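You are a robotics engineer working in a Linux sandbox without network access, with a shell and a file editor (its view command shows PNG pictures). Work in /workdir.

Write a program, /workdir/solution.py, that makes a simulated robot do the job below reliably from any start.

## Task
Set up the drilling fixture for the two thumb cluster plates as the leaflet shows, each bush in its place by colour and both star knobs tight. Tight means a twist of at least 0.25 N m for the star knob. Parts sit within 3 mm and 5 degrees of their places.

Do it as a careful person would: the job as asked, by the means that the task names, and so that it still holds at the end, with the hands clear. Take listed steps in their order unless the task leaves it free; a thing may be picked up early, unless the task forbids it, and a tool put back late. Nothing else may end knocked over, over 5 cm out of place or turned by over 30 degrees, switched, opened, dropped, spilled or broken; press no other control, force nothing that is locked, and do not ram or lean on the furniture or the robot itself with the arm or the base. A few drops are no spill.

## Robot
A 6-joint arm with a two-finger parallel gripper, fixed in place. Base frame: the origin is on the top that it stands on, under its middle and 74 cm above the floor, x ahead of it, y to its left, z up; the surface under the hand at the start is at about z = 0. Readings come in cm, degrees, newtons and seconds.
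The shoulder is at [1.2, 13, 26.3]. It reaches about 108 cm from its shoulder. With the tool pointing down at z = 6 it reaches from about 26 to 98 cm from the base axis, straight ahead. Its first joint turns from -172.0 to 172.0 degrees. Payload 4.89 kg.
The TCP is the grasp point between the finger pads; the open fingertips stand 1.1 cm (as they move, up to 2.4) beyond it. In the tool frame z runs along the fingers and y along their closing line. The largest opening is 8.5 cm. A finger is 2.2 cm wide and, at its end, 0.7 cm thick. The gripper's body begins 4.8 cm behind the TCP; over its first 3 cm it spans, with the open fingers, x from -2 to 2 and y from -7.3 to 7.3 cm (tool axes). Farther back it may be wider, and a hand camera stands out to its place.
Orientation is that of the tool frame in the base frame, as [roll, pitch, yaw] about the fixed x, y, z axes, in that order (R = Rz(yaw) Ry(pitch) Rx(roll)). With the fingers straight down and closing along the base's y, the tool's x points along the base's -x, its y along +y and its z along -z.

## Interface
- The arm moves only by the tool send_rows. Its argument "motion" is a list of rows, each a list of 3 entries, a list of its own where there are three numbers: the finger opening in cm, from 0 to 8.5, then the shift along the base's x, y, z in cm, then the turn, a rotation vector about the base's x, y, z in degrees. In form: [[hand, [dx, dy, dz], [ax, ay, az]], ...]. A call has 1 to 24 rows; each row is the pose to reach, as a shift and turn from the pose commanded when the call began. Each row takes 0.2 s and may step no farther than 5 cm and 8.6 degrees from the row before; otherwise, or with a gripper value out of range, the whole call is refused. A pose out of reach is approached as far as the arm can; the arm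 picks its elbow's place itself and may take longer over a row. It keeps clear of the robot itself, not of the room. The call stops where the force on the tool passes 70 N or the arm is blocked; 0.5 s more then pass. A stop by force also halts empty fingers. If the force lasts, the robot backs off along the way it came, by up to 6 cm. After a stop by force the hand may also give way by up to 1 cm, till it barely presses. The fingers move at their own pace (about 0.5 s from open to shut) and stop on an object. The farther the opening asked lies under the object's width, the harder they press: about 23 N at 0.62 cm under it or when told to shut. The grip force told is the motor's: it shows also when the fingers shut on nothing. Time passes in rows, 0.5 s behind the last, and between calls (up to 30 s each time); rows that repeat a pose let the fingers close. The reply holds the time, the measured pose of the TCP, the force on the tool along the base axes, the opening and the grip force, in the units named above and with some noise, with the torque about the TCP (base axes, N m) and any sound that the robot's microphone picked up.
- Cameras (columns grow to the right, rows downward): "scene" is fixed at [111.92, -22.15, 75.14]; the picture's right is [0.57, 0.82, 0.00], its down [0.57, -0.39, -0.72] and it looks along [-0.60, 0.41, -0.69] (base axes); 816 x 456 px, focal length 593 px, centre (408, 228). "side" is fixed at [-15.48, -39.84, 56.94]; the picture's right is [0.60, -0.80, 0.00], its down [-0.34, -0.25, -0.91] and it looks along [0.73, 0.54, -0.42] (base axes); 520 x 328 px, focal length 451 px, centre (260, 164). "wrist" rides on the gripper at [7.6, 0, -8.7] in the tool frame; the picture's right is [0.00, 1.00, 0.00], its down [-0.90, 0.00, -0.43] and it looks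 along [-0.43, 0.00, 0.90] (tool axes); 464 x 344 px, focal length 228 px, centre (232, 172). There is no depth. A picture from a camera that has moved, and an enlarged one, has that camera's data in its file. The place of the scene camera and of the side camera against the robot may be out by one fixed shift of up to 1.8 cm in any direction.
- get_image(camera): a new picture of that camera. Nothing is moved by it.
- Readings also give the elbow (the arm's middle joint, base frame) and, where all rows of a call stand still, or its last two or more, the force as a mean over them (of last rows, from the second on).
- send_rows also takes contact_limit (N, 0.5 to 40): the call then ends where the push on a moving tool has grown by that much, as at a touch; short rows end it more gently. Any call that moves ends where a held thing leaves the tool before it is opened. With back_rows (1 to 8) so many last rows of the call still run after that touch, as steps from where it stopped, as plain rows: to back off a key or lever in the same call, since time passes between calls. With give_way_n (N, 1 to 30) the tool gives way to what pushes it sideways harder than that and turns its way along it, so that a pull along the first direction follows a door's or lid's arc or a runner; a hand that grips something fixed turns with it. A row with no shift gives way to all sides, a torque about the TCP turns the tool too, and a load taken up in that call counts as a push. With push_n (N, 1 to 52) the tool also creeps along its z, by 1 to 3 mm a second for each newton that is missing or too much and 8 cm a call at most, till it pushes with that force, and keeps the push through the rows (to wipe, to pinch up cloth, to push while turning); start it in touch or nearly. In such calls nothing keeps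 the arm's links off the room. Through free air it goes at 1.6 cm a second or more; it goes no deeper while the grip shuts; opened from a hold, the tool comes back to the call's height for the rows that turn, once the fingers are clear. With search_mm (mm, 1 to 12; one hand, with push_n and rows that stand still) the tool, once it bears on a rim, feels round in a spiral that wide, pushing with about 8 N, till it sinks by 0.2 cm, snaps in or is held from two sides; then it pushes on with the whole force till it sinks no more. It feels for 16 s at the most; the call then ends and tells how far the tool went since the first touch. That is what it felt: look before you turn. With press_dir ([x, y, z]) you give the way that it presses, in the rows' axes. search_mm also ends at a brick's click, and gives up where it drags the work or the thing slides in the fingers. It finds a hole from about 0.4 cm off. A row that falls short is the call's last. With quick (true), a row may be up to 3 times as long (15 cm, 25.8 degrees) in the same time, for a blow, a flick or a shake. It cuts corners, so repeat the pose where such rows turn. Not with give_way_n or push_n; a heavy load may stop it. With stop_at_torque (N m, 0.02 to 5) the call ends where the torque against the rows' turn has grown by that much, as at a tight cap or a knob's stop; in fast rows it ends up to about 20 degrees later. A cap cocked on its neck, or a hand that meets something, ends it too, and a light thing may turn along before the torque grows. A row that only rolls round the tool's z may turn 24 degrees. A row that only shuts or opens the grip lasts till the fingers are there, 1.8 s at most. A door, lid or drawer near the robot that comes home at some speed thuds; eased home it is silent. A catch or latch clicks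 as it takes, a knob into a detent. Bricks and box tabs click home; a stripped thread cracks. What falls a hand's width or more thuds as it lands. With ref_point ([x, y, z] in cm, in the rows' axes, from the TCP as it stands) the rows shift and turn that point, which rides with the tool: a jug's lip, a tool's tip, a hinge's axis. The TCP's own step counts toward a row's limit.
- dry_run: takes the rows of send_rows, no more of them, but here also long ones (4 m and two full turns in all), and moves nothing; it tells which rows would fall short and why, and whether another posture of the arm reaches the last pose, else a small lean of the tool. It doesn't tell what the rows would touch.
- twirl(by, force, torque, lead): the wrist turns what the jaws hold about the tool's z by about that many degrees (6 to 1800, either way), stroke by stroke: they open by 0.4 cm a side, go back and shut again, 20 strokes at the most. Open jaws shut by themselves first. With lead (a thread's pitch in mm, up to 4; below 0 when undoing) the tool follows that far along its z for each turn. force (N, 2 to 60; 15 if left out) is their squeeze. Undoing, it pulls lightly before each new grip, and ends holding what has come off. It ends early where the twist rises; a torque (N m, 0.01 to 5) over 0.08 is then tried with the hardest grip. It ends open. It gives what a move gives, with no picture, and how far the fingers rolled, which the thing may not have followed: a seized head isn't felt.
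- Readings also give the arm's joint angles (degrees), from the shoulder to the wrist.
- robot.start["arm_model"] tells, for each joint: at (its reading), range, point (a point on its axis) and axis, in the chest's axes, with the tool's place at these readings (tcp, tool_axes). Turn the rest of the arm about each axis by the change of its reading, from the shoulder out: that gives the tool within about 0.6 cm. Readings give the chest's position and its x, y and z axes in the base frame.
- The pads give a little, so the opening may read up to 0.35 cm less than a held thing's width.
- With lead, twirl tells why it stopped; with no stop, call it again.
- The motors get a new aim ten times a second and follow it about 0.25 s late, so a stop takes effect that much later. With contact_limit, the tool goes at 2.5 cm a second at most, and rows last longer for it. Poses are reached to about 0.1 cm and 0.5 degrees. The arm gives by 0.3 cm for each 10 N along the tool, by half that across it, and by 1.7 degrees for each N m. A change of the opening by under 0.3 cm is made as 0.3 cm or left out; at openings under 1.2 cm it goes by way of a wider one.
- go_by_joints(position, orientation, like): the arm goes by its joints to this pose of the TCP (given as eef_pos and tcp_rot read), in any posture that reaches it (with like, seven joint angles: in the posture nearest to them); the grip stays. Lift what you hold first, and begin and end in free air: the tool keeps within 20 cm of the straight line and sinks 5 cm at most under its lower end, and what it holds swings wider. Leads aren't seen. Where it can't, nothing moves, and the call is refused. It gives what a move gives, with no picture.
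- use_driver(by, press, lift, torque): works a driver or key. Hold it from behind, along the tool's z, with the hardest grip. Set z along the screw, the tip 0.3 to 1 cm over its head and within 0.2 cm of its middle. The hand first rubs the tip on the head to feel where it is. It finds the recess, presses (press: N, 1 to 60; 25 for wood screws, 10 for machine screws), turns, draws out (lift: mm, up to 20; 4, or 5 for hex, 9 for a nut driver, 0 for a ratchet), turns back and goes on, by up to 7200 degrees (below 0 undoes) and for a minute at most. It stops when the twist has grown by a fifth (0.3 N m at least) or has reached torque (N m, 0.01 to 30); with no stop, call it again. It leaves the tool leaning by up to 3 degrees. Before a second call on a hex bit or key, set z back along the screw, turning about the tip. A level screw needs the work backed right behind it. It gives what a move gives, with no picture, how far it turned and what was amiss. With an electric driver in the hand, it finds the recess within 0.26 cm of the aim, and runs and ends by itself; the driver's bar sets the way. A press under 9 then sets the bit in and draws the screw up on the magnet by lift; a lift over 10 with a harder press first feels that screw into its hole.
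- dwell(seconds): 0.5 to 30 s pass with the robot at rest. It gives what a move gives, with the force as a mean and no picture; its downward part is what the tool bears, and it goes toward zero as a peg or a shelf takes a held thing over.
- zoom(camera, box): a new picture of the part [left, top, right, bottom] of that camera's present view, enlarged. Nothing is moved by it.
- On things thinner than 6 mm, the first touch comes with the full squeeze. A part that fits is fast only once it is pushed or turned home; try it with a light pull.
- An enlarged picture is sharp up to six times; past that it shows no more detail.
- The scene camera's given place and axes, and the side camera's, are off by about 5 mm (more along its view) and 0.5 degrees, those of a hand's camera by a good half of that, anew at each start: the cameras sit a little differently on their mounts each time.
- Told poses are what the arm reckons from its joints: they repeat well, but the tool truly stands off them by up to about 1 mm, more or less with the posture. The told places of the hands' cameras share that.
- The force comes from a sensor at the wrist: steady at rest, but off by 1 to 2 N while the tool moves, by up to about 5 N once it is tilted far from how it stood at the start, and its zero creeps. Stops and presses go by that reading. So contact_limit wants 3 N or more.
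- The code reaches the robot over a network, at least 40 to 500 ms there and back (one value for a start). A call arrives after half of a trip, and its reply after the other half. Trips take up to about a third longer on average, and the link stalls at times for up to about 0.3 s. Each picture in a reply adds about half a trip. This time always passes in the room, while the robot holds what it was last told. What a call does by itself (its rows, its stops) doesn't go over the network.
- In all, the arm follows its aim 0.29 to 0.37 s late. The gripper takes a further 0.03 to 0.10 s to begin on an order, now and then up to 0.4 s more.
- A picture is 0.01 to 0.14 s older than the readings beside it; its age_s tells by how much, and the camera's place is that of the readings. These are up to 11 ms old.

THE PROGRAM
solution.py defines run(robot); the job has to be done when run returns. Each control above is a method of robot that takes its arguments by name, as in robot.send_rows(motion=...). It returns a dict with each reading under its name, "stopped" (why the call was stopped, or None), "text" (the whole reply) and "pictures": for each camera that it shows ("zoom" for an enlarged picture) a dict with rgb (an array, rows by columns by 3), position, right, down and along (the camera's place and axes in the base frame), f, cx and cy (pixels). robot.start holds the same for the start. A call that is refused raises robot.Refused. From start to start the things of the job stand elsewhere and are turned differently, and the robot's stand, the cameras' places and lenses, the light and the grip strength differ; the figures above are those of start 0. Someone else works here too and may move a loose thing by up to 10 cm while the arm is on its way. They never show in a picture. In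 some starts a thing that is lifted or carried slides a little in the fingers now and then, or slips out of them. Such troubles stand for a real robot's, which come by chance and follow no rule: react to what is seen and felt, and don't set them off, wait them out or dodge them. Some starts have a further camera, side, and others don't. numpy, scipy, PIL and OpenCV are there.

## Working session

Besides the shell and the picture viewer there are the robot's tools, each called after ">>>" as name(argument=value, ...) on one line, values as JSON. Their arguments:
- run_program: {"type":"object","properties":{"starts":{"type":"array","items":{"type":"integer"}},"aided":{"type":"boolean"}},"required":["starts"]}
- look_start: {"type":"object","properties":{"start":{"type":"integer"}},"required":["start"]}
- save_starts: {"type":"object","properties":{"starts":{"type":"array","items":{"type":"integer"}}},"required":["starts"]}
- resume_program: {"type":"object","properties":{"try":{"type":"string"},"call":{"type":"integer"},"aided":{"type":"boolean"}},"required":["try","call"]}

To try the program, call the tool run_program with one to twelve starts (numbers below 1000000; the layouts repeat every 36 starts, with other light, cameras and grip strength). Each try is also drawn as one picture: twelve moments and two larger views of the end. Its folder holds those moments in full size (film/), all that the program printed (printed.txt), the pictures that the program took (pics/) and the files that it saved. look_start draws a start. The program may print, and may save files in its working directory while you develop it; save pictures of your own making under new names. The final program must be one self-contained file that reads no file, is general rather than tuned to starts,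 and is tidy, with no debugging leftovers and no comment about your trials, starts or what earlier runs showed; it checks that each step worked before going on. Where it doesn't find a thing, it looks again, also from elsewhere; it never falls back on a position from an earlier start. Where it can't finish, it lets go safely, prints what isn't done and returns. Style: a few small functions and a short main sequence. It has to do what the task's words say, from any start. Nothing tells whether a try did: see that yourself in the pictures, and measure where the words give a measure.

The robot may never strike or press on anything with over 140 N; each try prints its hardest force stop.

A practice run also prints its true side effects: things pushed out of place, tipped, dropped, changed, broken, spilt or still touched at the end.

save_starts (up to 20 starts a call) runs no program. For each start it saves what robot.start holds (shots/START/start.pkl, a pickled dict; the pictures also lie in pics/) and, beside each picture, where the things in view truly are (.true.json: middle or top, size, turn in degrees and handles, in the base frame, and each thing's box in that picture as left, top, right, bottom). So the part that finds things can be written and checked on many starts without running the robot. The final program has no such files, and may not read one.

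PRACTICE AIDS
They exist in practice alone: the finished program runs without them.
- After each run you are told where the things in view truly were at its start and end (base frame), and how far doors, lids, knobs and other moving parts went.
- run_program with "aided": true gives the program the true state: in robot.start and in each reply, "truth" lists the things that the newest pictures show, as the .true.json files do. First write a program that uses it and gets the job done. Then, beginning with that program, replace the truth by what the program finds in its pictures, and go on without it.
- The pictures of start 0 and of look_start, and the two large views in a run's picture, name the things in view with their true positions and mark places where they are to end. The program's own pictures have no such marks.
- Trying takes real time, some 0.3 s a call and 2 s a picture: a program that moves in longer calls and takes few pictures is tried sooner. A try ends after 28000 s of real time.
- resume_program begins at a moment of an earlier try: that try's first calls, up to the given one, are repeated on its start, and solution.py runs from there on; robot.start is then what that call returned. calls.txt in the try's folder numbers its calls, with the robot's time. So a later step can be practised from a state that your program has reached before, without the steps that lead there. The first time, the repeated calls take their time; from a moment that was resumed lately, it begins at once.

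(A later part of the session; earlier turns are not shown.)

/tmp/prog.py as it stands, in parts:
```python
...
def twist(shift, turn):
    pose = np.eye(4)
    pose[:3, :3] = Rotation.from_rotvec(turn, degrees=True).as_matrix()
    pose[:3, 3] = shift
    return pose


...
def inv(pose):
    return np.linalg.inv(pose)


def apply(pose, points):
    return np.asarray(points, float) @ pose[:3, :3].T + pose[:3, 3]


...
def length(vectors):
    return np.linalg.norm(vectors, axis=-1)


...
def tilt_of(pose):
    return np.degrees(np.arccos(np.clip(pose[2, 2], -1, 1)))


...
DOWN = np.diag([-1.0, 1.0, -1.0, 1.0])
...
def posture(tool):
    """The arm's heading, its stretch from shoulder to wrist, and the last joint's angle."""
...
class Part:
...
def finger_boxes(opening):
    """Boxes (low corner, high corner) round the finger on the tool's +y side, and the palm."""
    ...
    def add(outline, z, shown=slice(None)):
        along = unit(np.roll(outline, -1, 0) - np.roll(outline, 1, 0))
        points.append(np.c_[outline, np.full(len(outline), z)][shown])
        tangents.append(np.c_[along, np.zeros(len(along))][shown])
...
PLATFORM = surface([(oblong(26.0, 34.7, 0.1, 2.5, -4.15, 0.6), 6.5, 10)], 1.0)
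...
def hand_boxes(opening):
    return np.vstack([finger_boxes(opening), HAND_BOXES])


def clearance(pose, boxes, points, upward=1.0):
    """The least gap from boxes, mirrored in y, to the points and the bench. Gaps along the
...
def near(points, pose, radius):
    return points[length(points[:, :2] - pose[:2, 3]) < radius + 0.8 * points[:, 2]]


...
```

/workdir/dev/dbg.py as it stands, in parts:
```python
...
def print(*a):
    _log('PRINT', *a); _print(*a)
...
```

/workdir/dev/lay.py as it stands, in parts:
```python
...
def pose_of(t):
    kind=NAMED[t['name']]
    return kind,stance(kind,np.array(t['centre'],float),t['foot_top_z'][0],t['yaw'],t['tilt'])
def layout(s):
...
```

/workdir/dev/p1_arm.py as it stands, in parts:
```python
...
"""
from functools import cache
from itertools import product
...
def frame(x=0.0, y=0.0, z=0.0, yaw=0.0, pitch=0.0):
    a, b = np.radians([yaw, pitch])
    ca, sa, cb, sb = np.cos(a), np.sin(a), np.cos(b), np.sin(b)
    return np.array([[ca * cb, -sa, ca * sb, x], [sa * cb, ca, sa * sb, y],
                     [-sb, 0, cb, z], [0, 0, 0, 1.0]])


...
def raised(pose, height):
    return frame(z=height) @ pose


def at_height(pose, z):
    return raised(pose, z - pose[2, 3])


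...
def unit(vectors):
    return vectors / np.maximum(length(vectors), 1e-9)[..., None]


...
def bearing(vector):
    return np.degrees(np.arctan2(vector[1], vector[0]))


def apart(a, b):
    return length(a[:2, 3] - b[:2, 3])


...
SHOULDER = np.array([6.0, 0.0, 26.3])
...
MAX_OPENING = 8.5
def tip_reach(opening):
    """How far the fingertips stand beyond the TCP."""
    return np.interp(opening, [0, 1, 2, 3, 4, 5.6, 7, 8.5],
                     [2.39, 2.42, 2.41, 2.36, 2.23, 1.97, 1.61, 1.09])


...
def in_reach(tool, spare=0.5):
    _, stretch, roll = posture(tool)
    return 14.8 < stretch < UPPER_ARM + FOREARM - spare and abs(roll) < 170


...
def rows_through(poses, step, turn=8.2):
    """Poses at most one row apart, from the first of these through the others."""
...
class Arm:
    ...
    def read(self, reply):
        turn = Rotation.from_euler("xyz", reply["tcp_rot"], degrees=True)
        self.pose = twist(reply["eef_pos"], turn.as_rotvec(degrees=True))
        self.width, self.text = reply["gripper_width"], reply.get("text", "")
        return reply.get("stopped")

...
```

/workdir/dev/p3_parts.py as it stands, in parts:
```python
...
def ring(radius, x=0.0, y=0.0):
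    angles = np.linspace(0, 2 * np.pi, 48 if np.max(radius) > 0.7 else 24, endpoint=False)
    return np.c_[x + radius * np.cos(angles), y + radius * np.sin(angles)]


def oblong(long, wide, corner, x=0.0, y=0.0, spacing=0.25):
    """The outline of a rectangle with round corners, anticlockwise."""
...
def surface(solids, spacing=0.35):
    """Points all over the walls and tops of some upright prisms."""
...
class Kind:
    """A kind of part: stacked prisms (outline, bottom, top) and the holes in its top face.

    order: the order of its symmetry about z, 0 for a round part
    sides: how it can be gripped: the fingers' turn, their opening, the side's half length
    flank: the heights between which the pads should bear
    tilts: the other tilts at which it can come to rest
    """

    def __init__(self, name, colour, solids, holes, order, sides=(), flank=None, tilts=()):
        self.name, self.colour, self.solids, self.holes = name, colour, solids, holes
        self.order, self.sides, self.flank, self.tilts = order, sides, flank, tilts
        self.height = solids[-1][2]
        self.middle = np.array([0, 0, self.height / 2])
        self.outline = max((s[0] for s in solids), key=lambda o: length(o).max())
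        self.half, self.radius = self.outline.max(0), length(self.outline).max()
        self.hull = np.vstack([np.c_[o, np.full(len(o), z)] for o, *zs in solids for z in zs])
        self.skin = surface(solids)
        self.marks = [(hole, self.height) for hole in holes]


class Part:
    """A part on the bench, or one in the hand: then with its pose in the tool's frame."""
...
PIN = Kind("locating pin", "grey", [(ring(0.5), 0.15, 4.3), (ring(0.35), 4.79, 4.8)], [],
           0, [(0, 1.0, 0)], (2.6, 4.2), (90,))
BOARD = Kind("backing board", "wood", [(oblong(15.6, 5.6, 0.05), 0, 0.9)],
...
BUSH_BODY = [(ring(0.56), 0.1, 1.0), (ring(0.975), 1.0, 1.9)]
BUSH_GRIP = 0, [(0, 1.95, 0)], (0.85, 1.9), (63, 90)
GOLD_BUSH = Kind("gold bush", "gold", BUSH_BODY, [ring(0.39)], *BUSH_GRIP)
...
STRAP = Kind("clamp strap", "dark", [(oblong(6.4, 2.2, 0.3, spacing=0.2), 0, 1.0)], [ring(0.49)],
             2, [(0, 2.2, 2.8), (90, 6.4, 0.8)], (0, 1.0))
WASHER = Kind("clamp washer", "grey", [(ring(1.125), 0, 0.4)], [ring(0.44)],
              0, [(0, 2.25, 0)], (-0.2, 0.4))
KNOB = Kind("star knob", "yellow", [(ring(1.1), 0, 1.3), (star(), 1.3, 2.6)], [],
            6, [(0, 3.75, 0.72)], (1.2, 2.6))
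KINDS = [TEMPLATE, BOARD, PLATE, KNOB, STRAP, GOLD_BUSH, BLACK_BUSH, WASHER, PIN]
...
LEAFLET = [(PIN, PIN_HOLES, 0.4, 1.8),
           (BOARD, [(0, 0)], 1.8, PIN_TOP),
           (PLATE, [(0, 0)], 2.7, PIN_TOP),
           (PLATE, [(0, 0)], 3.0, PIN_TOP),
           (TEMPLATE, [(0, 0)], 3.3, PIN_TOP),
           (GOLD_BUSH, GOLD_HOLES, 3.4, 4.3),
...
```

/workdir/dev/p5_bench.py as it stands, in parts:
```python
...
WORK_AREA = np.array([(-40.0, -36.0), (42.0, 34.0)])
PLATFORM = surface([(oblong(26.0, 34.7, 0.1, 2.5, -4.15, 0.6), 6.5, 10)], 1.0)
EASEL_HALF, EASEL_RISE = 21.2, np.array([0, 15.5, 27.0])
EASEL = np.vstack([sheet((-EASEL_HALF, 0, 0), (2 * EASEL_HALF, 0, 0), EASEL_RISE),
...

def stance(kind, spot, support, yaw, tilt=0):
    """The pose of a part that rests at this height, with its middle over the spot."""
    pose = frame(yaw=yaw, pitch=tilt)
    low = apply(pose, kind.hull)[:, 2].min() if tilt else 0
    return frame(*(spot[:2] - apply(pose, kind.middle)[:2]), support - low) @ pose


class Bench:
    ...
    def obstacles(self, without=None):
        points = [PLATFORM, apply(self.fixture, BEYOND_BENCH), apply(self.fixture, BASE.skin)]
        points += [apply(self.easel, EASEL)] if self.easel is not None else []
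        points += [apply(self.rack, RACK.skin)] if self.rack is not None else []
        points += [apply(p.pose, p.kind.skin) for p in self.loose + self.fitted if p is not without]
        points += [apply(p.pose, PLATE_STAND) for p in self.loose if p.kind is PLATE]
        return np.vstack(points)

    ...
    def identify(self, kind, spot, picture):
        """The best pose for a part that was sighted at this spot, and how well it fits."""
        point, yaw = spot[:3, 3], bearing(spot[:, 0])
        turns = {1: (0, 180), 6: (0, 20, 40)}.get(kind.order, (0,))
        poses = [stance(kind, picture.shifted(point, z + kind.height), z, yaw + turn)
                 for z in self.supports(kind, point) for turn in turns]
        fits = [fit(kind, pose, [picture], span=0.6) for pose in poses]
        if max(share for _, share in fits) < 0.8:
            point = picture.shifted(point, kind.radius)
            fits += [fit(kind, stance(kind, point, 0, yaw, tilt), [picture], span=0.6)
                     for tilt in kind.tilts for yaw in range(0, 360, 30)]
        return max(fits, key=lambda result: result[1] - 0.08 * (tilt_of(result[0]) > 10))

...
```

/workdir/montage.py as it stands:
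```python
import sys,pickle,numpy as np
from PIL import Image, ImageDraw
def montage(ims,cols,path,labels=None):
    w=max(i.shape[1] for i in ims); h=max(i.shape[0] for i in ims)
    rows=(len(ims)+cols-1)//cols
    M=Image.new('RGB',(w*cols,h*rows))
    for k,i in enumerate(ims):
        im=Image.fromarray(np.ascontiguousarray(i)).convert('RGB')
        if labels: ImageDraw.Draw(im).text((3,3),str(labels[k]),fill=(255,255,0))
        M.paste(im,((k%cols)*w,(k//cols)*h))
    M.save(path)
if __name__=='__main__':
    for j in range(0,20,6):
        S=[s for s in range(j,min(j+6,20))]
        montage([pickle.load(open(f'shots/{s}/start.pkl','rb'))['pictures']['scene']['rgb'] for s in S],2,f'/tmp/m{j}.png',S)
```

>>> resume_program(try="015_start9", call=1)

```text
start 9: the program ran to its end; ended at 59 s after 331 calls; force stops 0; side effects: none; picture: runs/019_start9/film.png
truly, at the start (base frame, cm): backing board middle [53.9, 4.3, 0.5], turned -50.0 degrees; thumb cluster plate middle [24.5, 7.4, 1.6], turned -76.0 degrees; thumb cluster plate middle [33.4, 9.9, 1.6], turned -74.0 degrees; drill template middle [68.7, -13.4, 0.5], turned -41.0 degrees; wide drill bush middle [52.9, -35.3, 1.0], turned -144.0 degrees; narrow drill bush middle [49.3, -31.2, 1.0], turned 79.0 degrees; narrow drill bush middle [71.1, -40.1, 1.0], turned -79.0 degrees; wide drill bush middle [60.4, -44.1, 1.0], turned -63.0 degrees; locating pin middle [67.0, -24.9, 3.0], turned -45.0 degrees; clamp strap middle [46.8, -23.2, 0.5], turned 176.0 degrees; clamp washer middle [72.6, -30.6, 2.2], turned -45.0 degrees; locating pin middle [69.8, -27.8, 3.0], turned -45.0 degrees; clamp strap middle [81.1, -23.5, 0.5], turned -43.0 degrees; clamp washer middle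 [75.5, -33.4, 2.2], turned -45.0 degrees; star knob middle [80.4, -36.8, 1.3], turned -174.0 degrees; star knob middle [89.7, -24.3, 1.3], turned 47.0 degrees
truly, at the end (base frame, cm): backing board middle [53.9, 4.3, 0.5], turned -50.0 degrees; thumb cluster plate middle [24.5, 7.4, 1.6], turned -76.0 degrees; thumb cluster plate middle [33.4, 9.9, 1.6], turned -74.0 degrees; drill template middle [68.7, -13.4, 0.5], turned -41.0 degrees; wide drill bush middle [52.9, -35.3, 1.0], turned -144.0 degrees; narrow drill bush middle [49.3, -31.2, 1.0], turned 79.0 degrees; narrow drill bush middle [71.1, -40.1, 1.0], turned -79.0 degrees; wide drill bush middle [60.4, -44.1, 1.0], turned -63.0 degrees; locating pin middle [67.0, -24.9, 3.0], turned -45.0 degrees; clamp strap middle [46.8, -23.2, 0.5], turned 176.0 degrees; clamp washer middle [72.6, -30.6, 2.2], turned -45.0 degrees; locating pin middle [69.8, -27.8, 3.0], turned -45.0 degrees; clamp strap middle [81.1, -23.5, 0.5], turned -43.0 degrees; clamp washer middle [75.5, -33.4, 2.2], turned -45.0 degrees; star knob middle [80.4, -36.8, 1.3], turned -174.0 degrees; star knob middle [89.7, -24.3, 1.3], turned 47.0 degrees
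```

```bash
cd /workdir/dev; cat > c20.py <<'EOF'
from devlib import *
import collections
O=pickle.load(open('../runs/019_start9/probe.pkl','rb'))
print(collections.Counter(str(w) for _,w in O))
hit=[p for p,w in O if w and w[0]]; free=[p for p,w in O if w is None]
B=hand_boxes(8.5)
def gaps(p):
    pts=near(PLATFORM,p,25); x,y,z=apply(inv(p),pts).T[:,None]
    m,h=B.mean(1),np.ptp(B,axis=1)/2
    d=np.stack([abs(x-m[:,0:1])-h[:,0:1],abs(abs(y)-m[:,1:2])-h[:,1:2],abs(z-m[:,2:3])-h[:,2:3]])
    return (length(np.moveaxis(np.maximum(d,0),0,-1))+np.minimum(d.max(0),0)).min(1)
G=np.array([gaps(p) for p in hit]); 
for i in range(len(B)):
    g=G.min(1)[G.argmin(1)==i]
    if len(g): print(i,len(g),np.percentile(g,[0,10,50,90,100]))
c=np.array([clearance(p,B,PLATFORM) for p in hit]); print(np.percentile(c,[0,10,25,50,75,90,95,100]))
print('free',np.percentile([gaps(p).min() for p in free],[0,10,50]))
for p,g in sorted(zip(hit,G),key=lambda t:-t[1].min())[:14]:
    q=apply(inv(p),PLATFORM); i=length(q[:,:2]).argmin()
    print(p[:3,3],'tilt %.0f'%tilt_of(p@DOWN),np.array(posture(p)),g.argmin(),'%.1f'%g.min())
EOF
python3 c20.py
```

```text
Counter({'None': 182, '(True, "the arm would meet the robot\'s body")': 127, "(False, 'joint 6 at its end (1 is at the shoulder)')": 21})
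0 62 [-0.21 -0.09  0.15  2.91  4.  ]
1 19 [-0.28 -0.27 -0.16  0.36  4.28]
2 35 [-0.71 -0.5  -0.27  0.15  4.56]
3 10 [-0.62 -0.54 -0.44  0.3   5.07]
6 1 [1.85 1.85 1.85 1.85 1.85]
[-0.71 -0.4  -0.23 -0.06  0.36  2.14  2.82  3.7 ]
free [-0.71  0.26  1.76]
[ 25.81 -23.23  12.52] tilt 47 [-106.07   23.71   32.32] 3 5.1
[ 24.83 -23.74  13.05] tilt 47 [-105.73   25.7    28.97] 2 4.6
[23.91  4.27 12.99] tilt 47 [-49.65  21.53   6.89] 1 4.3
[ 22.59 -24.83  12.32] tilt 37 [-112.7    18.86 -133.86] 2 4.3
[22.02  9.33 13.39] tilt 40 [-27.05  21.52   6.29] 0 4.0
[19.7  12.29 12.15] tilt 23 [ 0.32 18.4  -6.38] 0 3.7
[16.22 15.32 13.96] tilt 23 [14.65 19.5  -6.37] 0 3.5
[21.77 12.03 13.45] tilt 36 [ -28.39   18.19 -164.07] 0 3.3
[ 22.83 -10.87  13.68] tilt 25 [-82.49  19.48   9.66] 0 3.2
[ 22.95 -11.04  13.18] tilt 28 [-85.43  19.33  12.13] 0 3.0
[16.83 -9.87 13.91] tilt 27 [-58.07  15.29 -56.97] 0 2.9
[ 24.22 -10.69  12.11] tilt 49 [-102.62   18.77   14.82] 2 2.8
[ 18.96 -24.49  13.74] tilt 29 [-115.17   19.36 -135.72] 0 2.8
[20.82 10.28  8.87] tilt 20 [ -0.87  15.47 160.86] 0 2.7
```

```bash
cd /workdir/dev; cat >> c20.py <<'EOF'
print('---')
p9=twist([23.9,10.34,3.06],Rotation.from_euler('xyz',[-179.7,-36,-75.9],degrees=True).as_rotvec(degrees=True))
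print(gaps(p9),posture(p9))
def cyl(p):
    pts=np.array([c for b in B for c in product(np.linspace(*b[:,0],4),np.r_[np.linspace(*b[:,1],3),-np.linspace(*b[:,1],3)],np.linspace(*b[:,2],4))]); q=apply(p,pts); q=q[q[:,2]>9]
    r=length(q[:,:2]-(6,0)); return r.min(),q[r.argmin()]
for p,g in sorted(zip(hit,G),key=lambda t:-t[1].min())[:30]:
    print(p[:3,3],'tilt %.0f'%tilt_of(p@DOWN),np.array(posture(p)),g.argmin(),'%.1f'%g.min(),'cyl %.1f'%cyl(p)[0],cyl(p)[1])
print(np.percentile([cyl(p)[0] for p in free],[0,2,10]))
EOF
python3 c20.py | sed -n '/---/,$p'
```

```text
---
[3.44 2.84 0.28 0.13 3.53 5.88 5.63 7.95] (np.float64(30.862208136084305), np.float64(14.94459812576852), np.float64(-69.77154994512931))
[ 25.81 -23.23  12.52] tilt 47 [-106.07   23.71   32.32] 3 5.1 cyl 22.8 [ 17.94 -19.38  14.89]
[ 24.83 -23.74  13.05] tilt 47 [-105.73   25.7    28.97] 2 4.6 cyl 22.9 [ 19.43 -18.55  15.05]
[23.91  4.27 12.99] tilt 47 [-49.65  21.53   6.89] 1 4.3 cyl 11.9 [17.93 -0.07 15.73]
[ 22.59 -24.83  12.32] tilt 37 [-112.7    18.86 -133.86] 2 4.3 cyl 21.1 [ 13.99 -19.56  18.34]
[22.02  9.33 13.39] tilt 40 [-27.05  21.52   6.29] 0 4.0 cyl 12.5 [18.12  3.09 16.2 ]
[19.7  12.29 12.15] tilt 23 [ 0.32 18.4  -6.38] 0 3.7 cyl 12.2 [14.06  9.15 23.38]
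[16.22 15.32 13.96] tilt 23 [14.65 19.5  -6.37] 0 3.5 cyl 12.2 [11.46 10.86 25.15]
[21.77 12.03 13.45] tilt 36 [ -28.39   18.19 -164.07] 0 3.3 cyl 12.6 [16.46  6.95 16.28]
[ 22.83 -10.87  13.68] tilt 25 [-82.49  19.48   9.66] 0 3.2 cyl 13.9 [ 15.51 -10.14  16.5 ]
[ 22.95 -11.04  13.18] tilt 28 [-85.43  19.33  12.13] 0 3.0 cyl 13.7 [15.73 -9.68 16.01]
[16.83 -9.87 13.91] tilt 27 [-58.07  15.29 -56.97] 0 2.9 cyl 9.4 [11.49 -7.64 25.5 ]
[ 24.22 -10.69  12.11] tilt 49 [-102.62   18.77   14.82] 2 2.8 cyl 13.7 [17.31 -7.76 15.42]
[ 18.96 -24.49  13.74] tilt 29 [-115.17   19.36 -135.72] 0 2.8 cyl 19.9 [ 11.64 -19.06  19.51]
[20.82 10.28  8.87] tilt 20 [ -0.87  15.47 160.86] 0 2.7 cyl 15.0 [18.9  7.6 17.6]
[ 20.15 -18.17  12.71] tilt 14 [-71.55  15.38 -89.83] 0 2.7 cyl 15.9 [ 17.   -11.47  15.41]
[18.73  6.45 12.48] tilt 32 [-14.35  18.69 -15.11] 0 2.6 cyl 9.6 [14.8   3.81 24.53]
[16.86 10.78 13.99] tilt 43 [ 45.16  19.14 -45.31] 0 2.5 cyl 10.5 [12.23  8.45 13.95]
[19.09 11.93 13.74] tilt 50 [-21.14  22.36   5.08] 0 2.5 cyl 11.5 [16.29  5.08 16.44]
[ 17.87 -21.75  13.71] tilt 28 [-111.5    21.14   26.82] 0 2.2 cyl 17.5 [ 13.42 -15.9   16.54]
[ 18.43 -24.75  13.58] tilt 27 [-109.87   22.14 -144.55] 0 2.1 cyl 20.4 [ 14.81 -18.35  16.41]
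[20.6   4.06 11.17] tilt 37 [-32.46  19.53  -6.53] 0 1.9 cyl 11.2 [17.16  0.17 10.97]
[ 24.35 -17.4   13.59] tilt 48 [-112.12   19.4  -154.86] 6 1.9 cyl 17.3 [ 16.33 -13.85  15.93]
[16.71  5.5  13.27] tilt 39 [-10.14  19.45 -18.64] 0 1.8 cyl 9.0 [14.66  2.55 25.71]
[ 21.18 -19.83  11.71] tilt 41 [-107.45   22.93 -159.48] 1 1.7 cyl 17.8 [ 15.56 -15.06  14.51]
[18.02 12.2  10.79] tilt 29 [ 0.72 18.19 -5.71] 0 1.6 cyl 11.9 [13.48  9.2  22.55]
[16.76 10.61 12.95] tilt 47 [ 45.34  20.1  -39.69] 0 1.4 cyl 10.5 [11.99  8.58 13.  ]
[18.31  5.8  12.91] tilt 44 [ 15.24  20.71 -31.51] 0 1.4 cyl 10.4 [13.35  7.3  12.9 ]
[ 17.57 -21.64  12.89] tilt 44 [-106.79   28.67    9.82] 0 1.4 cyl 19.1 [ 10.92 -18.45  15.66]
[19.64 15.48 12.25] tilt 49 [-21.48  19.8   12.87] 0 1.1 cyl 13.3 [15.48  9.36 14.96]
[20.69  5.86  8.2 ] tilt 42 [-37.13  18.03   0.5 ] 0 0.9 cyl 10.6 [16.56 -0.24 11.  ]
[ 9.72 11.26 12.3 ]
```

```bash
cd /workdir/dev; cp -r /workdir/dev /workdir/dev_old 2>/dev/null; cat > p6_plan.py <<'EOF'


# ---------------------------------------------------------------- planning

HAND_BOXES = np.array([[(-3.9, 0, -16.0), (3.9, 3.9, -8.5)],          # body
                       [(-5.5, 0, -12.2), (-3.0, 1.9, -7.3)],         # its connector
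                       [(3.0, 0, -13.5), (9.9, 2.4, -8.0)],           # camera
                       [(-5.0, 0, -31.0), (5.0, 5.0, -16.0)]])        # wrist
GAPS = (0.6, 0.3)                       # between a pad and the part as the hand comes and goes
MOST_SLANT = 50.0                       # of the tool, from straight down
LIFT = 2.0


def hand_boxes(opening):
    return np.vstack([finger_boxes(opening), HAND_BOXES])


def clearance(pose, boxes, points, upward=1.0):
    """The least gap from boxes, mirrored in y, to the points and the bench. Gaps along the
    boxes' z count `upward` times."""
    middles, halves = boxes.mean(1), np.ptp(boxes, axis=1) / 2
    lowest = pose[2, 3] + middles @ (pose[2, 0], -abs(pose[2, 1]), pose[2, 2]) - halves @ abs(pose[2, :3])
    x, y, z = apply(inv(pose), points).T[:, None]
    (mx, my, mz), (hx, hy, hz) = middles.T[..., None], halves.T[..., None]
    gaps = np.maximum(np.maximum(abs(x - mx) - hx, abs(abs(y) - my) - hy), (abs(z - mz) - hz) * upward)
    return min(lowest.min() * upward, gaps.min(initial=9.0))


def near(points, pose, radius):
    return points[length(points[:, :2] - pose[:2, 3]) < radius + 0.8 * points[:, 2]]


def is_allowed(tool, spare=0.5):
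    """Whether the robot will go there: it keeps its open hand off its own body."""
    return in_reach(tool, spare) and clearance(
        raised(tool, 9), hand_boxes(MAX_OPENING), near(ROBOT_BODY, tool, 9) + (0, 0, 9)) > spare


class Grasp:
    """A pose of the tool in a part's frame, and how poor a hold it gives."""

    def __init__(self, kind, side, lean, slide, depth):
        (spin, self.width, half), (bottom, top) = side, kind.flank
        tips = frame(yaw=spin) @ frame(slide, 0, (bottom + top) / 2, 0, lean) @ DOWN @ frame(z=depth)
        self.style, self.tool = (side, lean, slide), tips @ frame(z=-tip_reach(self.width))
        along = np.clip(slide + np.linspace(-0.9, 0.9, 7), -half, half)
        flank = np.array(np.meshgrid(along, 0, np.linspace(bottom, top, 14))).reshape(3, -1).T
        x, _, z = apply(inv(tips) @ frame(yaw=spin), flank).T
        self.hold = np.mean((abs(x) < 1.0) & (z < 0))
        self.cost = 0.7 * abs(slide) + 5 * (1 - self.hold) + 0.5 * abs(depth)
        # A thin part is let go this far over its seat, for the fingertips stand out below it.
        lowest = apply(tips, [(-1.1, 0, 0), (1.1, 0, 0)])[:, 2].min()
        self.drop = max(0.0, 0.15 - lowest) if kind.height < 1.5 and not kind.rests else 0.0


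@cache
def grasps(kind):
    leans = range(-180, 180, 6) if kind.rests else range(-48, 49, 6)
    depths = np.arange(np.ptp(kind.flank) / 2 + 0.02, -0.4, -0.12)
    options = [Grasp(kind, side, lean, slide, depth) for side in kind.sides for lean in leans
               for slide in (range(-5, 6) if side[2] > 5 else np.linspace(-1, 1, 3) * max(0.45, side[2] / 3))
               for depth in depths]
    return [grasp for grasp in options if grasp.hold > 0.33]


def turned(pose, order):
    """All the poses that are the same as this one by an order of symmetry (0: round)."""
    return np.array([pose @ frame(yaw=yaw) for yaw in range(0, 360, 360 // order if order else 15)])


def awkwardness(poses, grasp):
    """For each pose of a part: what the tool's slant costs with this grasp."""
    _, rise, down = (poses[:, 2, :3] @ grasp.tool[:3, :3]).T
    slant = np.degrees(np.arccos(np.clip(-down, -1, 1)))
    return np.where((slant < MOST_SLANT) & (abs(rise) < 0.5), slant / 30 + 12 * abs(rise), np.inf)


class Access:
    """How the hand gets at a part that has this pose: the tool's pose and the fingers' opening."""

    def __init__(self, pose, grasp, points, extra):
        self.pose, self.tool, self.width, self.cost = pose, pose @ grasp.tool, grasp.width, np.inf
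        if is_allowed(self.tool) and is_allowed(raised(self.tool, LIFT)) and in_reach(raised(self.tool, 8)):
            shut = clearance(self.tool, finger_boxes(grasp.width), points, 2.5)
            for gap in GAPS if shut > 0.2 else ():
                opening = grasp.width + 2 * gap
                room = min(shut, clearance(self.tool, hand_boxes(opening), points, 2.5))
                cost = 6 * max(0.0, 0.55 - room) + 2 * (GAPS[0] - gap) + abs(posture(self.tool)[2]) / 300
                if room > 0.2 and cost + extra < self.cost:
                    self.cost, self.opening = cost + extra, opening


def best_access(poses, grasp, points):
    options = [Access(pose, grasp, points, extra)
               for pose, extra in zip(poses, awkwardness(poses, grasp)) if extra < 3.5]
    return min((access for access in options if access.cost < np.inf),
               key=lambda access: access.cost, default=None)


def ways(bench, part, goals, choice, ceiling=13.0):
    """Yields (grasp, access to take the part, access to leave it at a goal), the best first."""
    origins, points = turned(part.pose, part.kind.order), bench.obstacles(without=part)
    here, there = near(points, part.pose, 11), near(points, goals[0], 11)
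    queue = [(grasp.cost + awkwardness(origins, grasp).min() + awkwardness(goals, grasp).min(), i, (grasp,))
             for i, grasp in enumerate(choice)]
    heapq.heapify(queue)
    while queue and queue[0][0] < ceiling:
        _, i, (grasp, *accesses) = heapq.heappop(queue)
        if accesses:
            yield grasp, *accesses
            continue
        take = best_access(origins, grasp, here)
        leave = take and best_access(raised(goals, grasp.drop), grasp, there)
        if leave:
            heapq.heappush(queue, (grasp.cost + take.cost + leave.cost, i, (grasp, take, leave)))


def plan(arm, bench, part, goals, height, straight=False):
    """The best way to take a part and bring it down from this height to one of the goals,
    that the arm can follow: (access to take it, access to leave it), or None."""
    choice = [grasp for grasp in grasps(part.kind) if grasp.style[1] == 0 or not straight]
    tried = set()
    for grasp, take, leave in ways(bench, part, goals, choice):
        if grasp.style not in tried and len(tried) < 16:
            tried.add(grasp.style)
            load, lifted = Part(part.kind, inv(grasp.tool)), raised(take.tool, LIFT)
            come = route(bench.obstacles(), arm.pose, hover(part, take.tool), take.opening)
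            carry = come and route(bench.obstacles(without=part), lifted, raised(leave.tool, height),
                                   grasp.width, load)
            if carry and arm.can_follow(*come, take.tool, lifted, *carry, leave.tool):
                return take, leave
    return None


def hover(part, tool):
    """The tool's pose, raised till the fingertips are over the part."""
    return raised(tool, np.ptp(apply(part.pose, part.kind.hull)[:, 2]) + 1.0)


def route(points, start, goal, opening, load=None):
    """Poses that lead up, across and down to the goal, clear of these points; or None."""
    boxes = hand_boxes(opening)

    def room(tool):
        close = near(points, tool, 16)
        gap = clearance(tool, boxes, close) if is_allowed(tool, 0.2) else -9.0
        if load is None:
            return gap
        box = np.array([[(-load.kind.half[0], 0, 0), (*load.kind.half, load.kind.height)]])
        return min(gap, clearance(tool @ load.pose, box, close))
    first, last = (min(1.0, room(tool) - 0.15) for tool in (start, goal))
    options = product((0, 1.5, 3, 5, 8, 12, 18, 26), (0, 4, 10, 20), (0, 10, 20))
    for rise, leave, come in sorted(options, key=lambda o: o[0] + (o[1] + o[2]) / 3):
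        z = max(start[2, 3], goal[2, 3]) + rise
        poses = [start, drawn_in(start, leave), drawn_in(at_height(start, z), leave),
                 drawn_in(at_height(goal, z), come), drawn_in(goal, come), goal]
        if all(room(tool) > margin for a, b, margin in zip(poses, poses[1:], (first, first, 1.0, last, last))
               for tool in rows_through([a, b], 1.5, 9.0)):
            return poses[1:]
    return None


def drawn_in(tool, distance):
    """The same pose, this much nearer to the middle of the arm's reach, or more if need be."""
    way = (tool[:3, 3] - SHOULDER) * (1, 1, 0)
    way = unit(way) * 55 - way
    poses = [frame(*(unit(way) * min(d, length(way)))) @ tool for d in range(distance, 40, 2)]
    return next((pose for pose in poses if is_allowed(pose)), tool)
EOF
sed -i 's/^from functools import cache/import heapq\nfrom functools import cache/' p1_arm.py
python3 - <<'EOF'
import re
s=open('p3_parts.py').read()
s=s.replace("tilts: the other tilts at which it can come to rest","rests: its other ways of lying, as its tilt and its turn about its own axis")
s=s.replace("flank=None, tilts=()):","flank=None, rests=()):").replace("self.flank, self.tilts = order, sides, flank, tilts","self.flank, self.rests = order, sides, flank, rests")
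s=s.replace("(2.6, 4.2), (90,))","(2.6, 4.2), [(90, 0)])").replace("(0.85, 1.9), (63, 90)","(0.85, 1.9), [(63, 0), (90, 0), (180, 0)]")
s=s.replace("2, [(0, 2.2, 2.8), (90, 6.4, 0.8)], (0, 1.0))","2, [(0, 2.2, 2.8), (90, 6.4, 0.8)], (0, 1.0), [(90, 90)])")
s=s.replace("6, [(0, 3.75, 0.72)], (1.2, 2.6))","6, [(0, 3.75, 0.72), (30, 4.0, 0.3)], (1.2, 2.6), [(59, 30), (90, 30), (180, 0)])")
s=s.replace('[(ring(1.125), 0, 0.4)], [ring(0.44)]','[(ring(1.115), 0, 0.4)], [ring(0.485)]')
open('p3_parts.py','w').write(s)
s=open('p5_bench.py').read()
s=s.replace("""PLATFORM = surface([(oblong(26.0, 34.7, 0.1, 2.5, -4.15, 0.6), 6.5, 10)], 1.0)
""","""ROBOT_BODY = surface([(oblong(26.0, 34.7, 0.1, 2.5, -4.15, 0.6), 6.5, 10),
                      (ring(10.0, *SHOULDER[:2]), 10, 34)], 1.0)
""").replace("points = [PLATFORM,","points = [ROBOT_BODY,")
s=s.replace('''def stance(kind, spot, support, yaw, tilt=0):
    """The pose of a part that rests at this height, with its middle over the spot."""
    pose = frame(yaw=yaw, pitch=tilt)
    low = apply(pose, kind.hull)[:, 2].min() if tilt else 0
''','''def stance(kind, spot, support, yaw, rest=(0, 0)):
    """The pose of a part that rests at this height, with its middle over the spot."""
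    pose = frame(yaw=yaw, pitch=rest[0]) @ frame(yaw=rest[1])
    low = apply(pose, kind.hull)[:, 2].min() if rest[0] else 0
''').replace("""0, yaw, tilt), [picture], span=0.6)
                     for tilt in kind.tilts for""","""0, yaw, rest), [picture], span=0.6)
                     for rest in kind.rests for""")
open('p5_bench.py','w').write(s)
s=open('lay.py').read().replace("t['yaw'],t['tilt'])","t['yaw'],(t['tilt'],0))"); open('lay.py','w').write(s)
EOF
cat > c21.py <<'EOF'
from lay import *
import time
class A:
    def can_follow(s,*a): return True
def job(B,only=None):
    out=[]; T=B.fixture; a=A()
    for kind,places,z,entry in LEAFLET:
        for x,y in places:
            goal=T@frame(x,y,z); t=time.time(); w=None
            parts=sorted([p for p in B.loose if p.kind is kind],key=lambda p:apart(p.pose,T)); a.pose=frame(*T[:2,3],25,bearing(T[:,0]))@DOWN
            for part in parts:
                if only and kind not in only: break
                w=plan(a,B,part,turned(goal,0 if kind is KNOB else kind.order),entry+1.2-z,kind is KNOB)
                if w: break
            part=part if w else parts[0]; B.loose.remove(part); B.fitted.append(Part(kind,goal))
            if only and kind not in only: continue
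            if w:
                ta,le=w; s=tilt_of(ta.tool@DOWN)
                if s>1 or ta.cost+le.cost>3 or time.time()-t>2: out.append(f"{kind.name[:3]} l{s:.0f} t{ta.cost:.1f} p{le.cost:.1f}"+(' %.0fs'%(time.time()-t) if time.time()-t>2 else ''))
            else: out.append(kind.name.upper()+' NONE %.0fs'%(time.time()-t))
    return out
if __name__=='__main__':
    for s in map(int,sys.argv[1:]): print(s,' | '.join(job(layout(s))),flush=True)
EOF
(python3 c21.py 0 1 2 3 4 5 6 7 8 9 > /tmp/a.txt 2>&1 & python3 c21.py 10 11 12 13 14 15 16 17 18 19 > /tmp/b.txt 2>&1; wait); cat /tmp/a.txt /tmp/b.txt
```

```text
0 thu l18 t0.6 p2.3 | thu l6 t0.2 p1.5 | gol l0 t0.0 p0.1 2s | bla l0 t0.0 p1.0 3s
1 gol l0 t0.0 p0.0 2s | gol l0 t0.0 p0.0 2s | bla l0 t0.0 p0.0 2s | bla l0 t0.0 p1.0 3s
2 thu l24 t0.8 p2.8 | gol l0 t0.0 p0.0 2s | bla l0 t0.0 p0.0 2s | bla l0 t0.0 p1.0 3s
3 thu l6 t0.3 p1.7 | gol l0 t0.0 p0.0 2s | bla l0 t0.0 p1.0 3s
4 gol l0 t0.0 p0.0 3s | gol l0 t0.0 p0.0 2s | bla l0 t0.0 p0.0 2s | bla l0 t0.0 p1.0 3s | cla l12 t0.7 p0.4
5 bla l0 t0.0 p0.0 3s | bla l6 t0.2 p0.8 5s | STAR KNOB NONE 0s
6 gol l0 t0.0 p0.1 3s | gol l0 t0.0 p0.1 2s | bla l0 t0.0 p0.0 2s | bla l0 t0.0 p1.0 3s | STAR KNOB NONE 0s | STAR KNOB NONE 0s
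7 gol l0 t0.0 p0.1 2s | gol l0 t0.0 p0.0 2s | bla l0 t0.0 p0.0 2s | bla l0 t0.0 p1.0 3s | STAR KNOB NONE 0s
8 thu l12 t0.6 p1.8 | thu l18 t0.7 p2.3 | DRILL TEMPLATE NONE 1s | gol l0 t0.0 p0.0 3s | gol l0 t0.0 p0.0 2s | bla l0 t0.2 p0.0 3s | bla l0 t0.1 p1.0 2s
9 thu l48 t1.6 p3.6 | gol l0 t0.0 p0.1 2s | gol l0 t0.0 p0.1 2s | bla l0 t0.0 p0.0 2s | bla l0 t0.3 p1.0 5s
10 thu l6 t0.3 p1.6 | gol l0 t0.0 p0.1 2s | gol l0 t0.0 p0.1 2s | bla l0 t0.0 p1.0 3s
11 gol l0 t0.3 p0.1 3s | bla l0 t0.0 p0.0 2s | bla l0 t0.0 p1.0 3s | STAR KNOB NONE 0s
12 thu l12 t0.5 p1.8 | THUMB CLUSTER PLATE NONE 0s | gol l0 t0.0 p0.1 2s | gol l0 t0.0 p0.0 2s | bla l0 t0.0 p1.0 3s
13 thu l6 t0.3 p1.5 | gol l0 t0.0 p0.0 2s | bla l0 t0.0 p1.0 3s
14 gol l0 t0.0 p0.1 3s | gol l0 t0.0 p0.0 2s | bla l0 t0.0 p0.0 2s | BLACK BUSH NONE 0s | cla l18 t0.9 p0.6
15 thu l12 t0.4 p1.8 | gol l0 t0.0 p0.0 2s | gol l0 t0.0 p0.0 2s | bla l0 t0.0 p0.0 2s | bla l0 t0.0 p1.0 3s
16 thu l18 t0.7 p2.4 | gol l0 t0.0 p0.1 2s | gol l0 t0.0 p0.0 2s | bla l0 t0.0 p0.0 2s | bla l0 t0.0 p1.0 3s | CLAMP STRAP NONE 1s
17 gol l0 t0.3 p0.1 3s | gol l0 t0.2 p0.0 3s | bla l0 t0.0 p0.0 3s | BLACK BUSH NONE 0s | STAR KNOB NONE 0s | STAR KNOB NONE 0s
18 gol l0 t0.0 p0.0 2s | bla l0 t0.0 p0.0 2s | bla l0 t0.0 p1.0 3s | cla l18 t3.7 p0.6 18s
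19 gol l0 t0.0 p0.1 3s | bla l6 t0.2 p0.8 5s | STAR KNOB NONE 0s | STAR KNOB NONE 0s
```

```bash
cd /workdir/dev; ls ../runs/013_start9/pics | head -70 | tr '\n' ' '; grep -c . ../runs/013_start9/calls.txt; grep -n zoom ../runs/013_start9/calls.txt | tail -4 | cut -c1-120; python3 - <<'EOF'
import glob,cv2,numpy as np
f=sorted(glob.glob('/workdir/runs/013_start9/pics/*zoom*.png')); g=sorted(glob.glob('/workdir/runs/013_start0/pics/*zoom*.png'))
print(len(f),len(g))
ims=[cv2.resize(cv2.imread(x),(464,344)) for x in (f[-2],f[-1],g[-2])]
cv2.imwrite('/tmp/d.png',np.hstack(ims))
EOF
```

```text
000_scene.json 000_scene.png 000_side.json 000_side.png 000_wrist.json 000_wrist.png 006_zoom.json 006_zoom.png 007_zoom.json 007_zoom.png 011_zoom.json 011_zoom.png 012_zoom.json 012_zoom.png 016_zoom.json 016_zoom.png 017_zoom.json 017_zoom.png 021_zoom.json 021_zoom.png 022_zoom.json 022_zoom.png 026_zoom.json 026_zoom.png 027_zoom.json 027_zoom.png 031_zoom.json 031_zoom.png 032_zoom.json 032_zoom.png 036_zoom.json 036_zoom.png 037_zoom.json 037_zoom.png 043_zoom.json 043_zoom.png 047_zoom.json 047_zoom.png 058_zoom.json 058_zoom.png 059_zoom.json 059_zoom.png 066_zoom.json 066_zoom.png 071_zoom.json 071_zoom.png 076_zoom.json 076_zoom.png 086_zoom.json 086_zoom.png 087_zoom.json 087_zoom.png 094_zoom.json 094_zoom.png 099_zoom.json 099_zoom.png 105_zoom.json 105_zoom.png 114_zoom.json 114_zoom.png 115_zoom.json 115_zoom.png 123_zoom.json 123_zoom.png 128_zoom.json 128_zoom.png 133_zoom.json 133_zoom.png 143_zoom.json 143_zoom.png 145
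119:119 161.2 s zoom
125:125 169.6 s zoom
129:129 174.6 s zoom
135:135 181.3 s zoom
36 90
```

View /tmp/d.png

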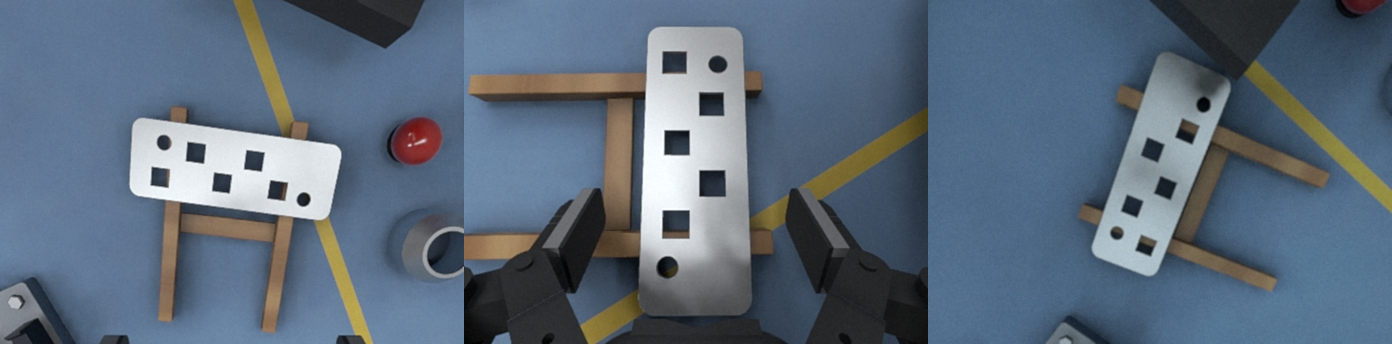

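```bash
cd /workdir; grep -n -m1 -B7 -A3 "PRINT" runs/011_start6/log.txt | cut -c1-330; sed -n 78,96p runs/011_start6/calls.txt | cut -c1-200 | tr '\n' ';'; echo; grep -l "left the\|leaves\|slipped" runs/*/log.txt; grep -h "fit look_in_hand" runs/013_*/log.txt runs/011_*/log.txt | awk 'NR%2==0' | python3 -c "
import sys,re,numpy as np
for l in sys.stdin:
    m=re.search(r'hand (.*) share (\S+) d \[(.*?)\] rot \[(.*?)\]',l); d=np.array(m[3].split(),float); r=np.array(m[4].split(),float)
    if np.linalg.norm(d)>0.45 and float(m[2])>0.6: print(l.strip()[:140])
"
```

```text
29- 100.1 c75       fit is_fitted locating pin share 0.76 d [-0.07 -0.02  0.  ] rot [0.   0.   0.06]
30- 100.1 c75   DONE locating pin
31- 104.1 c79     near [('backing board', [-14.1, 11.8, 0.0])]
32- 104.1 c81     plan backing board [-14.11  11.84   0.  ] tilt 0 cpu 0.3 dry 0 cost 1.7 lean 0 hold 0.71 drop 0.00 tool [0.   0.   2.19] take 0.1/6.80 leave 0.1/6.80
33- 109.9 c84       fit pick backing board share 0.96 d [0.   0.01 0.  ] rot [0.   0.   0.06]
34- 113.1 c86       lower missing 0.04 w 6.80
35- 120.2 c90       send_rows {} |  [ 0.02 -0.02 10.31] [0.  0.3 0.1] w 1.28 []
36: 120.2 c90   PRINT Trying again: a move was stopped (stopped in row 7: the held thing left the tool; the commanded pose is now the measured one).
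37- 137.2 c107  stock 10 [('drill template', [13.0, 12.8, 0.0]), ('thumb cluster plate', [-30.6, -10.5, 1.4]), ('thumb cluster plate', [-31.2, -1.3, 1.4]), ('clamp strap', [3.4, -24.7, 0.0]), ('clamp strap', [1.7, -10.8, 0.0]), ('gold bush', [30.1, -12.8, 0.0]), ('gold bush', [10.2, -9.1, 0.0]), ('black bush', [22.4, -18.0, 0.0]
38- 154.4 c122  stock 11 [('drill template', [13.0, 12.8, 0.0]), ('thumb cluster plate', [-30.6, -10.5, 1.4]), ('thumb cluster plate', [-31.2, -1.3, 1.4]), ('clamp strap', [3.4, -24.7, 0.0]), ('clamp strap', [1.8, -10.9, 0.0]), ('gold bush', [10.3, -9.2, 0.0]), ('gold bush', [30.1, -12.8, 0.0]), ('black bush', [22.4, -18.0, 0.0]
39- 171.4 c137  stock 13 [('drill template', [13.0, 12.8, 0.0]), ('thumb cluster plate', [-30.5, -10.4, 1.4]), ('thumb cluster plate', [-31.1, -1.3, 1.4]), ('star knob', [33.1, 20.9, 0.0]), ('clamp strap', [3.4, -24.7, 0.0]), ('clamp strap', [1.7, -10.9, 0.0]), ('gold bush', [10.2, -9.2, 0.0]), ('gold bush', [25.0, 21.8, 0.5]), 
78 104.1 s send_rows;79 104.3 s zoom;80 105.5 s dry_run;81 105.7 s dry_run;82 108.1 s send_rows;83 109.9 s send_rows;84 110.0 s zoom;85 111.3 s send_rows;86 113.1 s send_rows;87 115.1 s send_rows;88 116.7 s send_rows;89 118.1 s send_rows;90 120.2 s send_rows;91 121.6 s send_rows;92 123.4 s send_rows;93 125.0 s send_rows;94 126.8 s send_rows;95 128.1 s send_rows;96 128.3 s dry_run;
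runs/011_start6/log.txt
316.6 c258      fit look_in_hand black bush share 0.87 d [ 0.01 -0.34  0.68] rot [4.05 0.04 0.16]
150.9 c316      fit look_in_hand backing board share 0.85 d [-0.05  0.04  1.02] rot [ 6.4   3.35 -0.19]
196.4 c358      fit look_in_hand backing board share 0.95 d [0. 0. 1.] rot [5.72 4.34 0.17]
426.1 c358      fit look_in_hand clamp washer share 0.92 d [-0.   -0.31 -0.36] rot [-5.54  3.42  0.05]
649.8 c407      fit look_in_hand star knob share 0.83 d [-0.03  0.01  0.47] rot [ 0.52  0.62 -0.01]
585.4 c367      fit look_in_hand clamp washer share 0.77 d [ 0.32  0.1  -0.44] rot [-1.16 -5.29 -0.  ]
638.6 c390      fit look_in_hand clamp washer share 0.81 d [ 0.36  0.08 -0.5 ] rot [-2.17 -6.44  0.04]
428.4 c339      fit look_in_hand clamp washer share 0.88 d [ 0.32 -0.18 -0.46] rot [-4.51 -4.67  0.01]
59.6 c47       fit look_in_hand locating pin share 0.66 d [-0.18 -0.04 -0.86] rot [-1.46  3.82  0.01]
```

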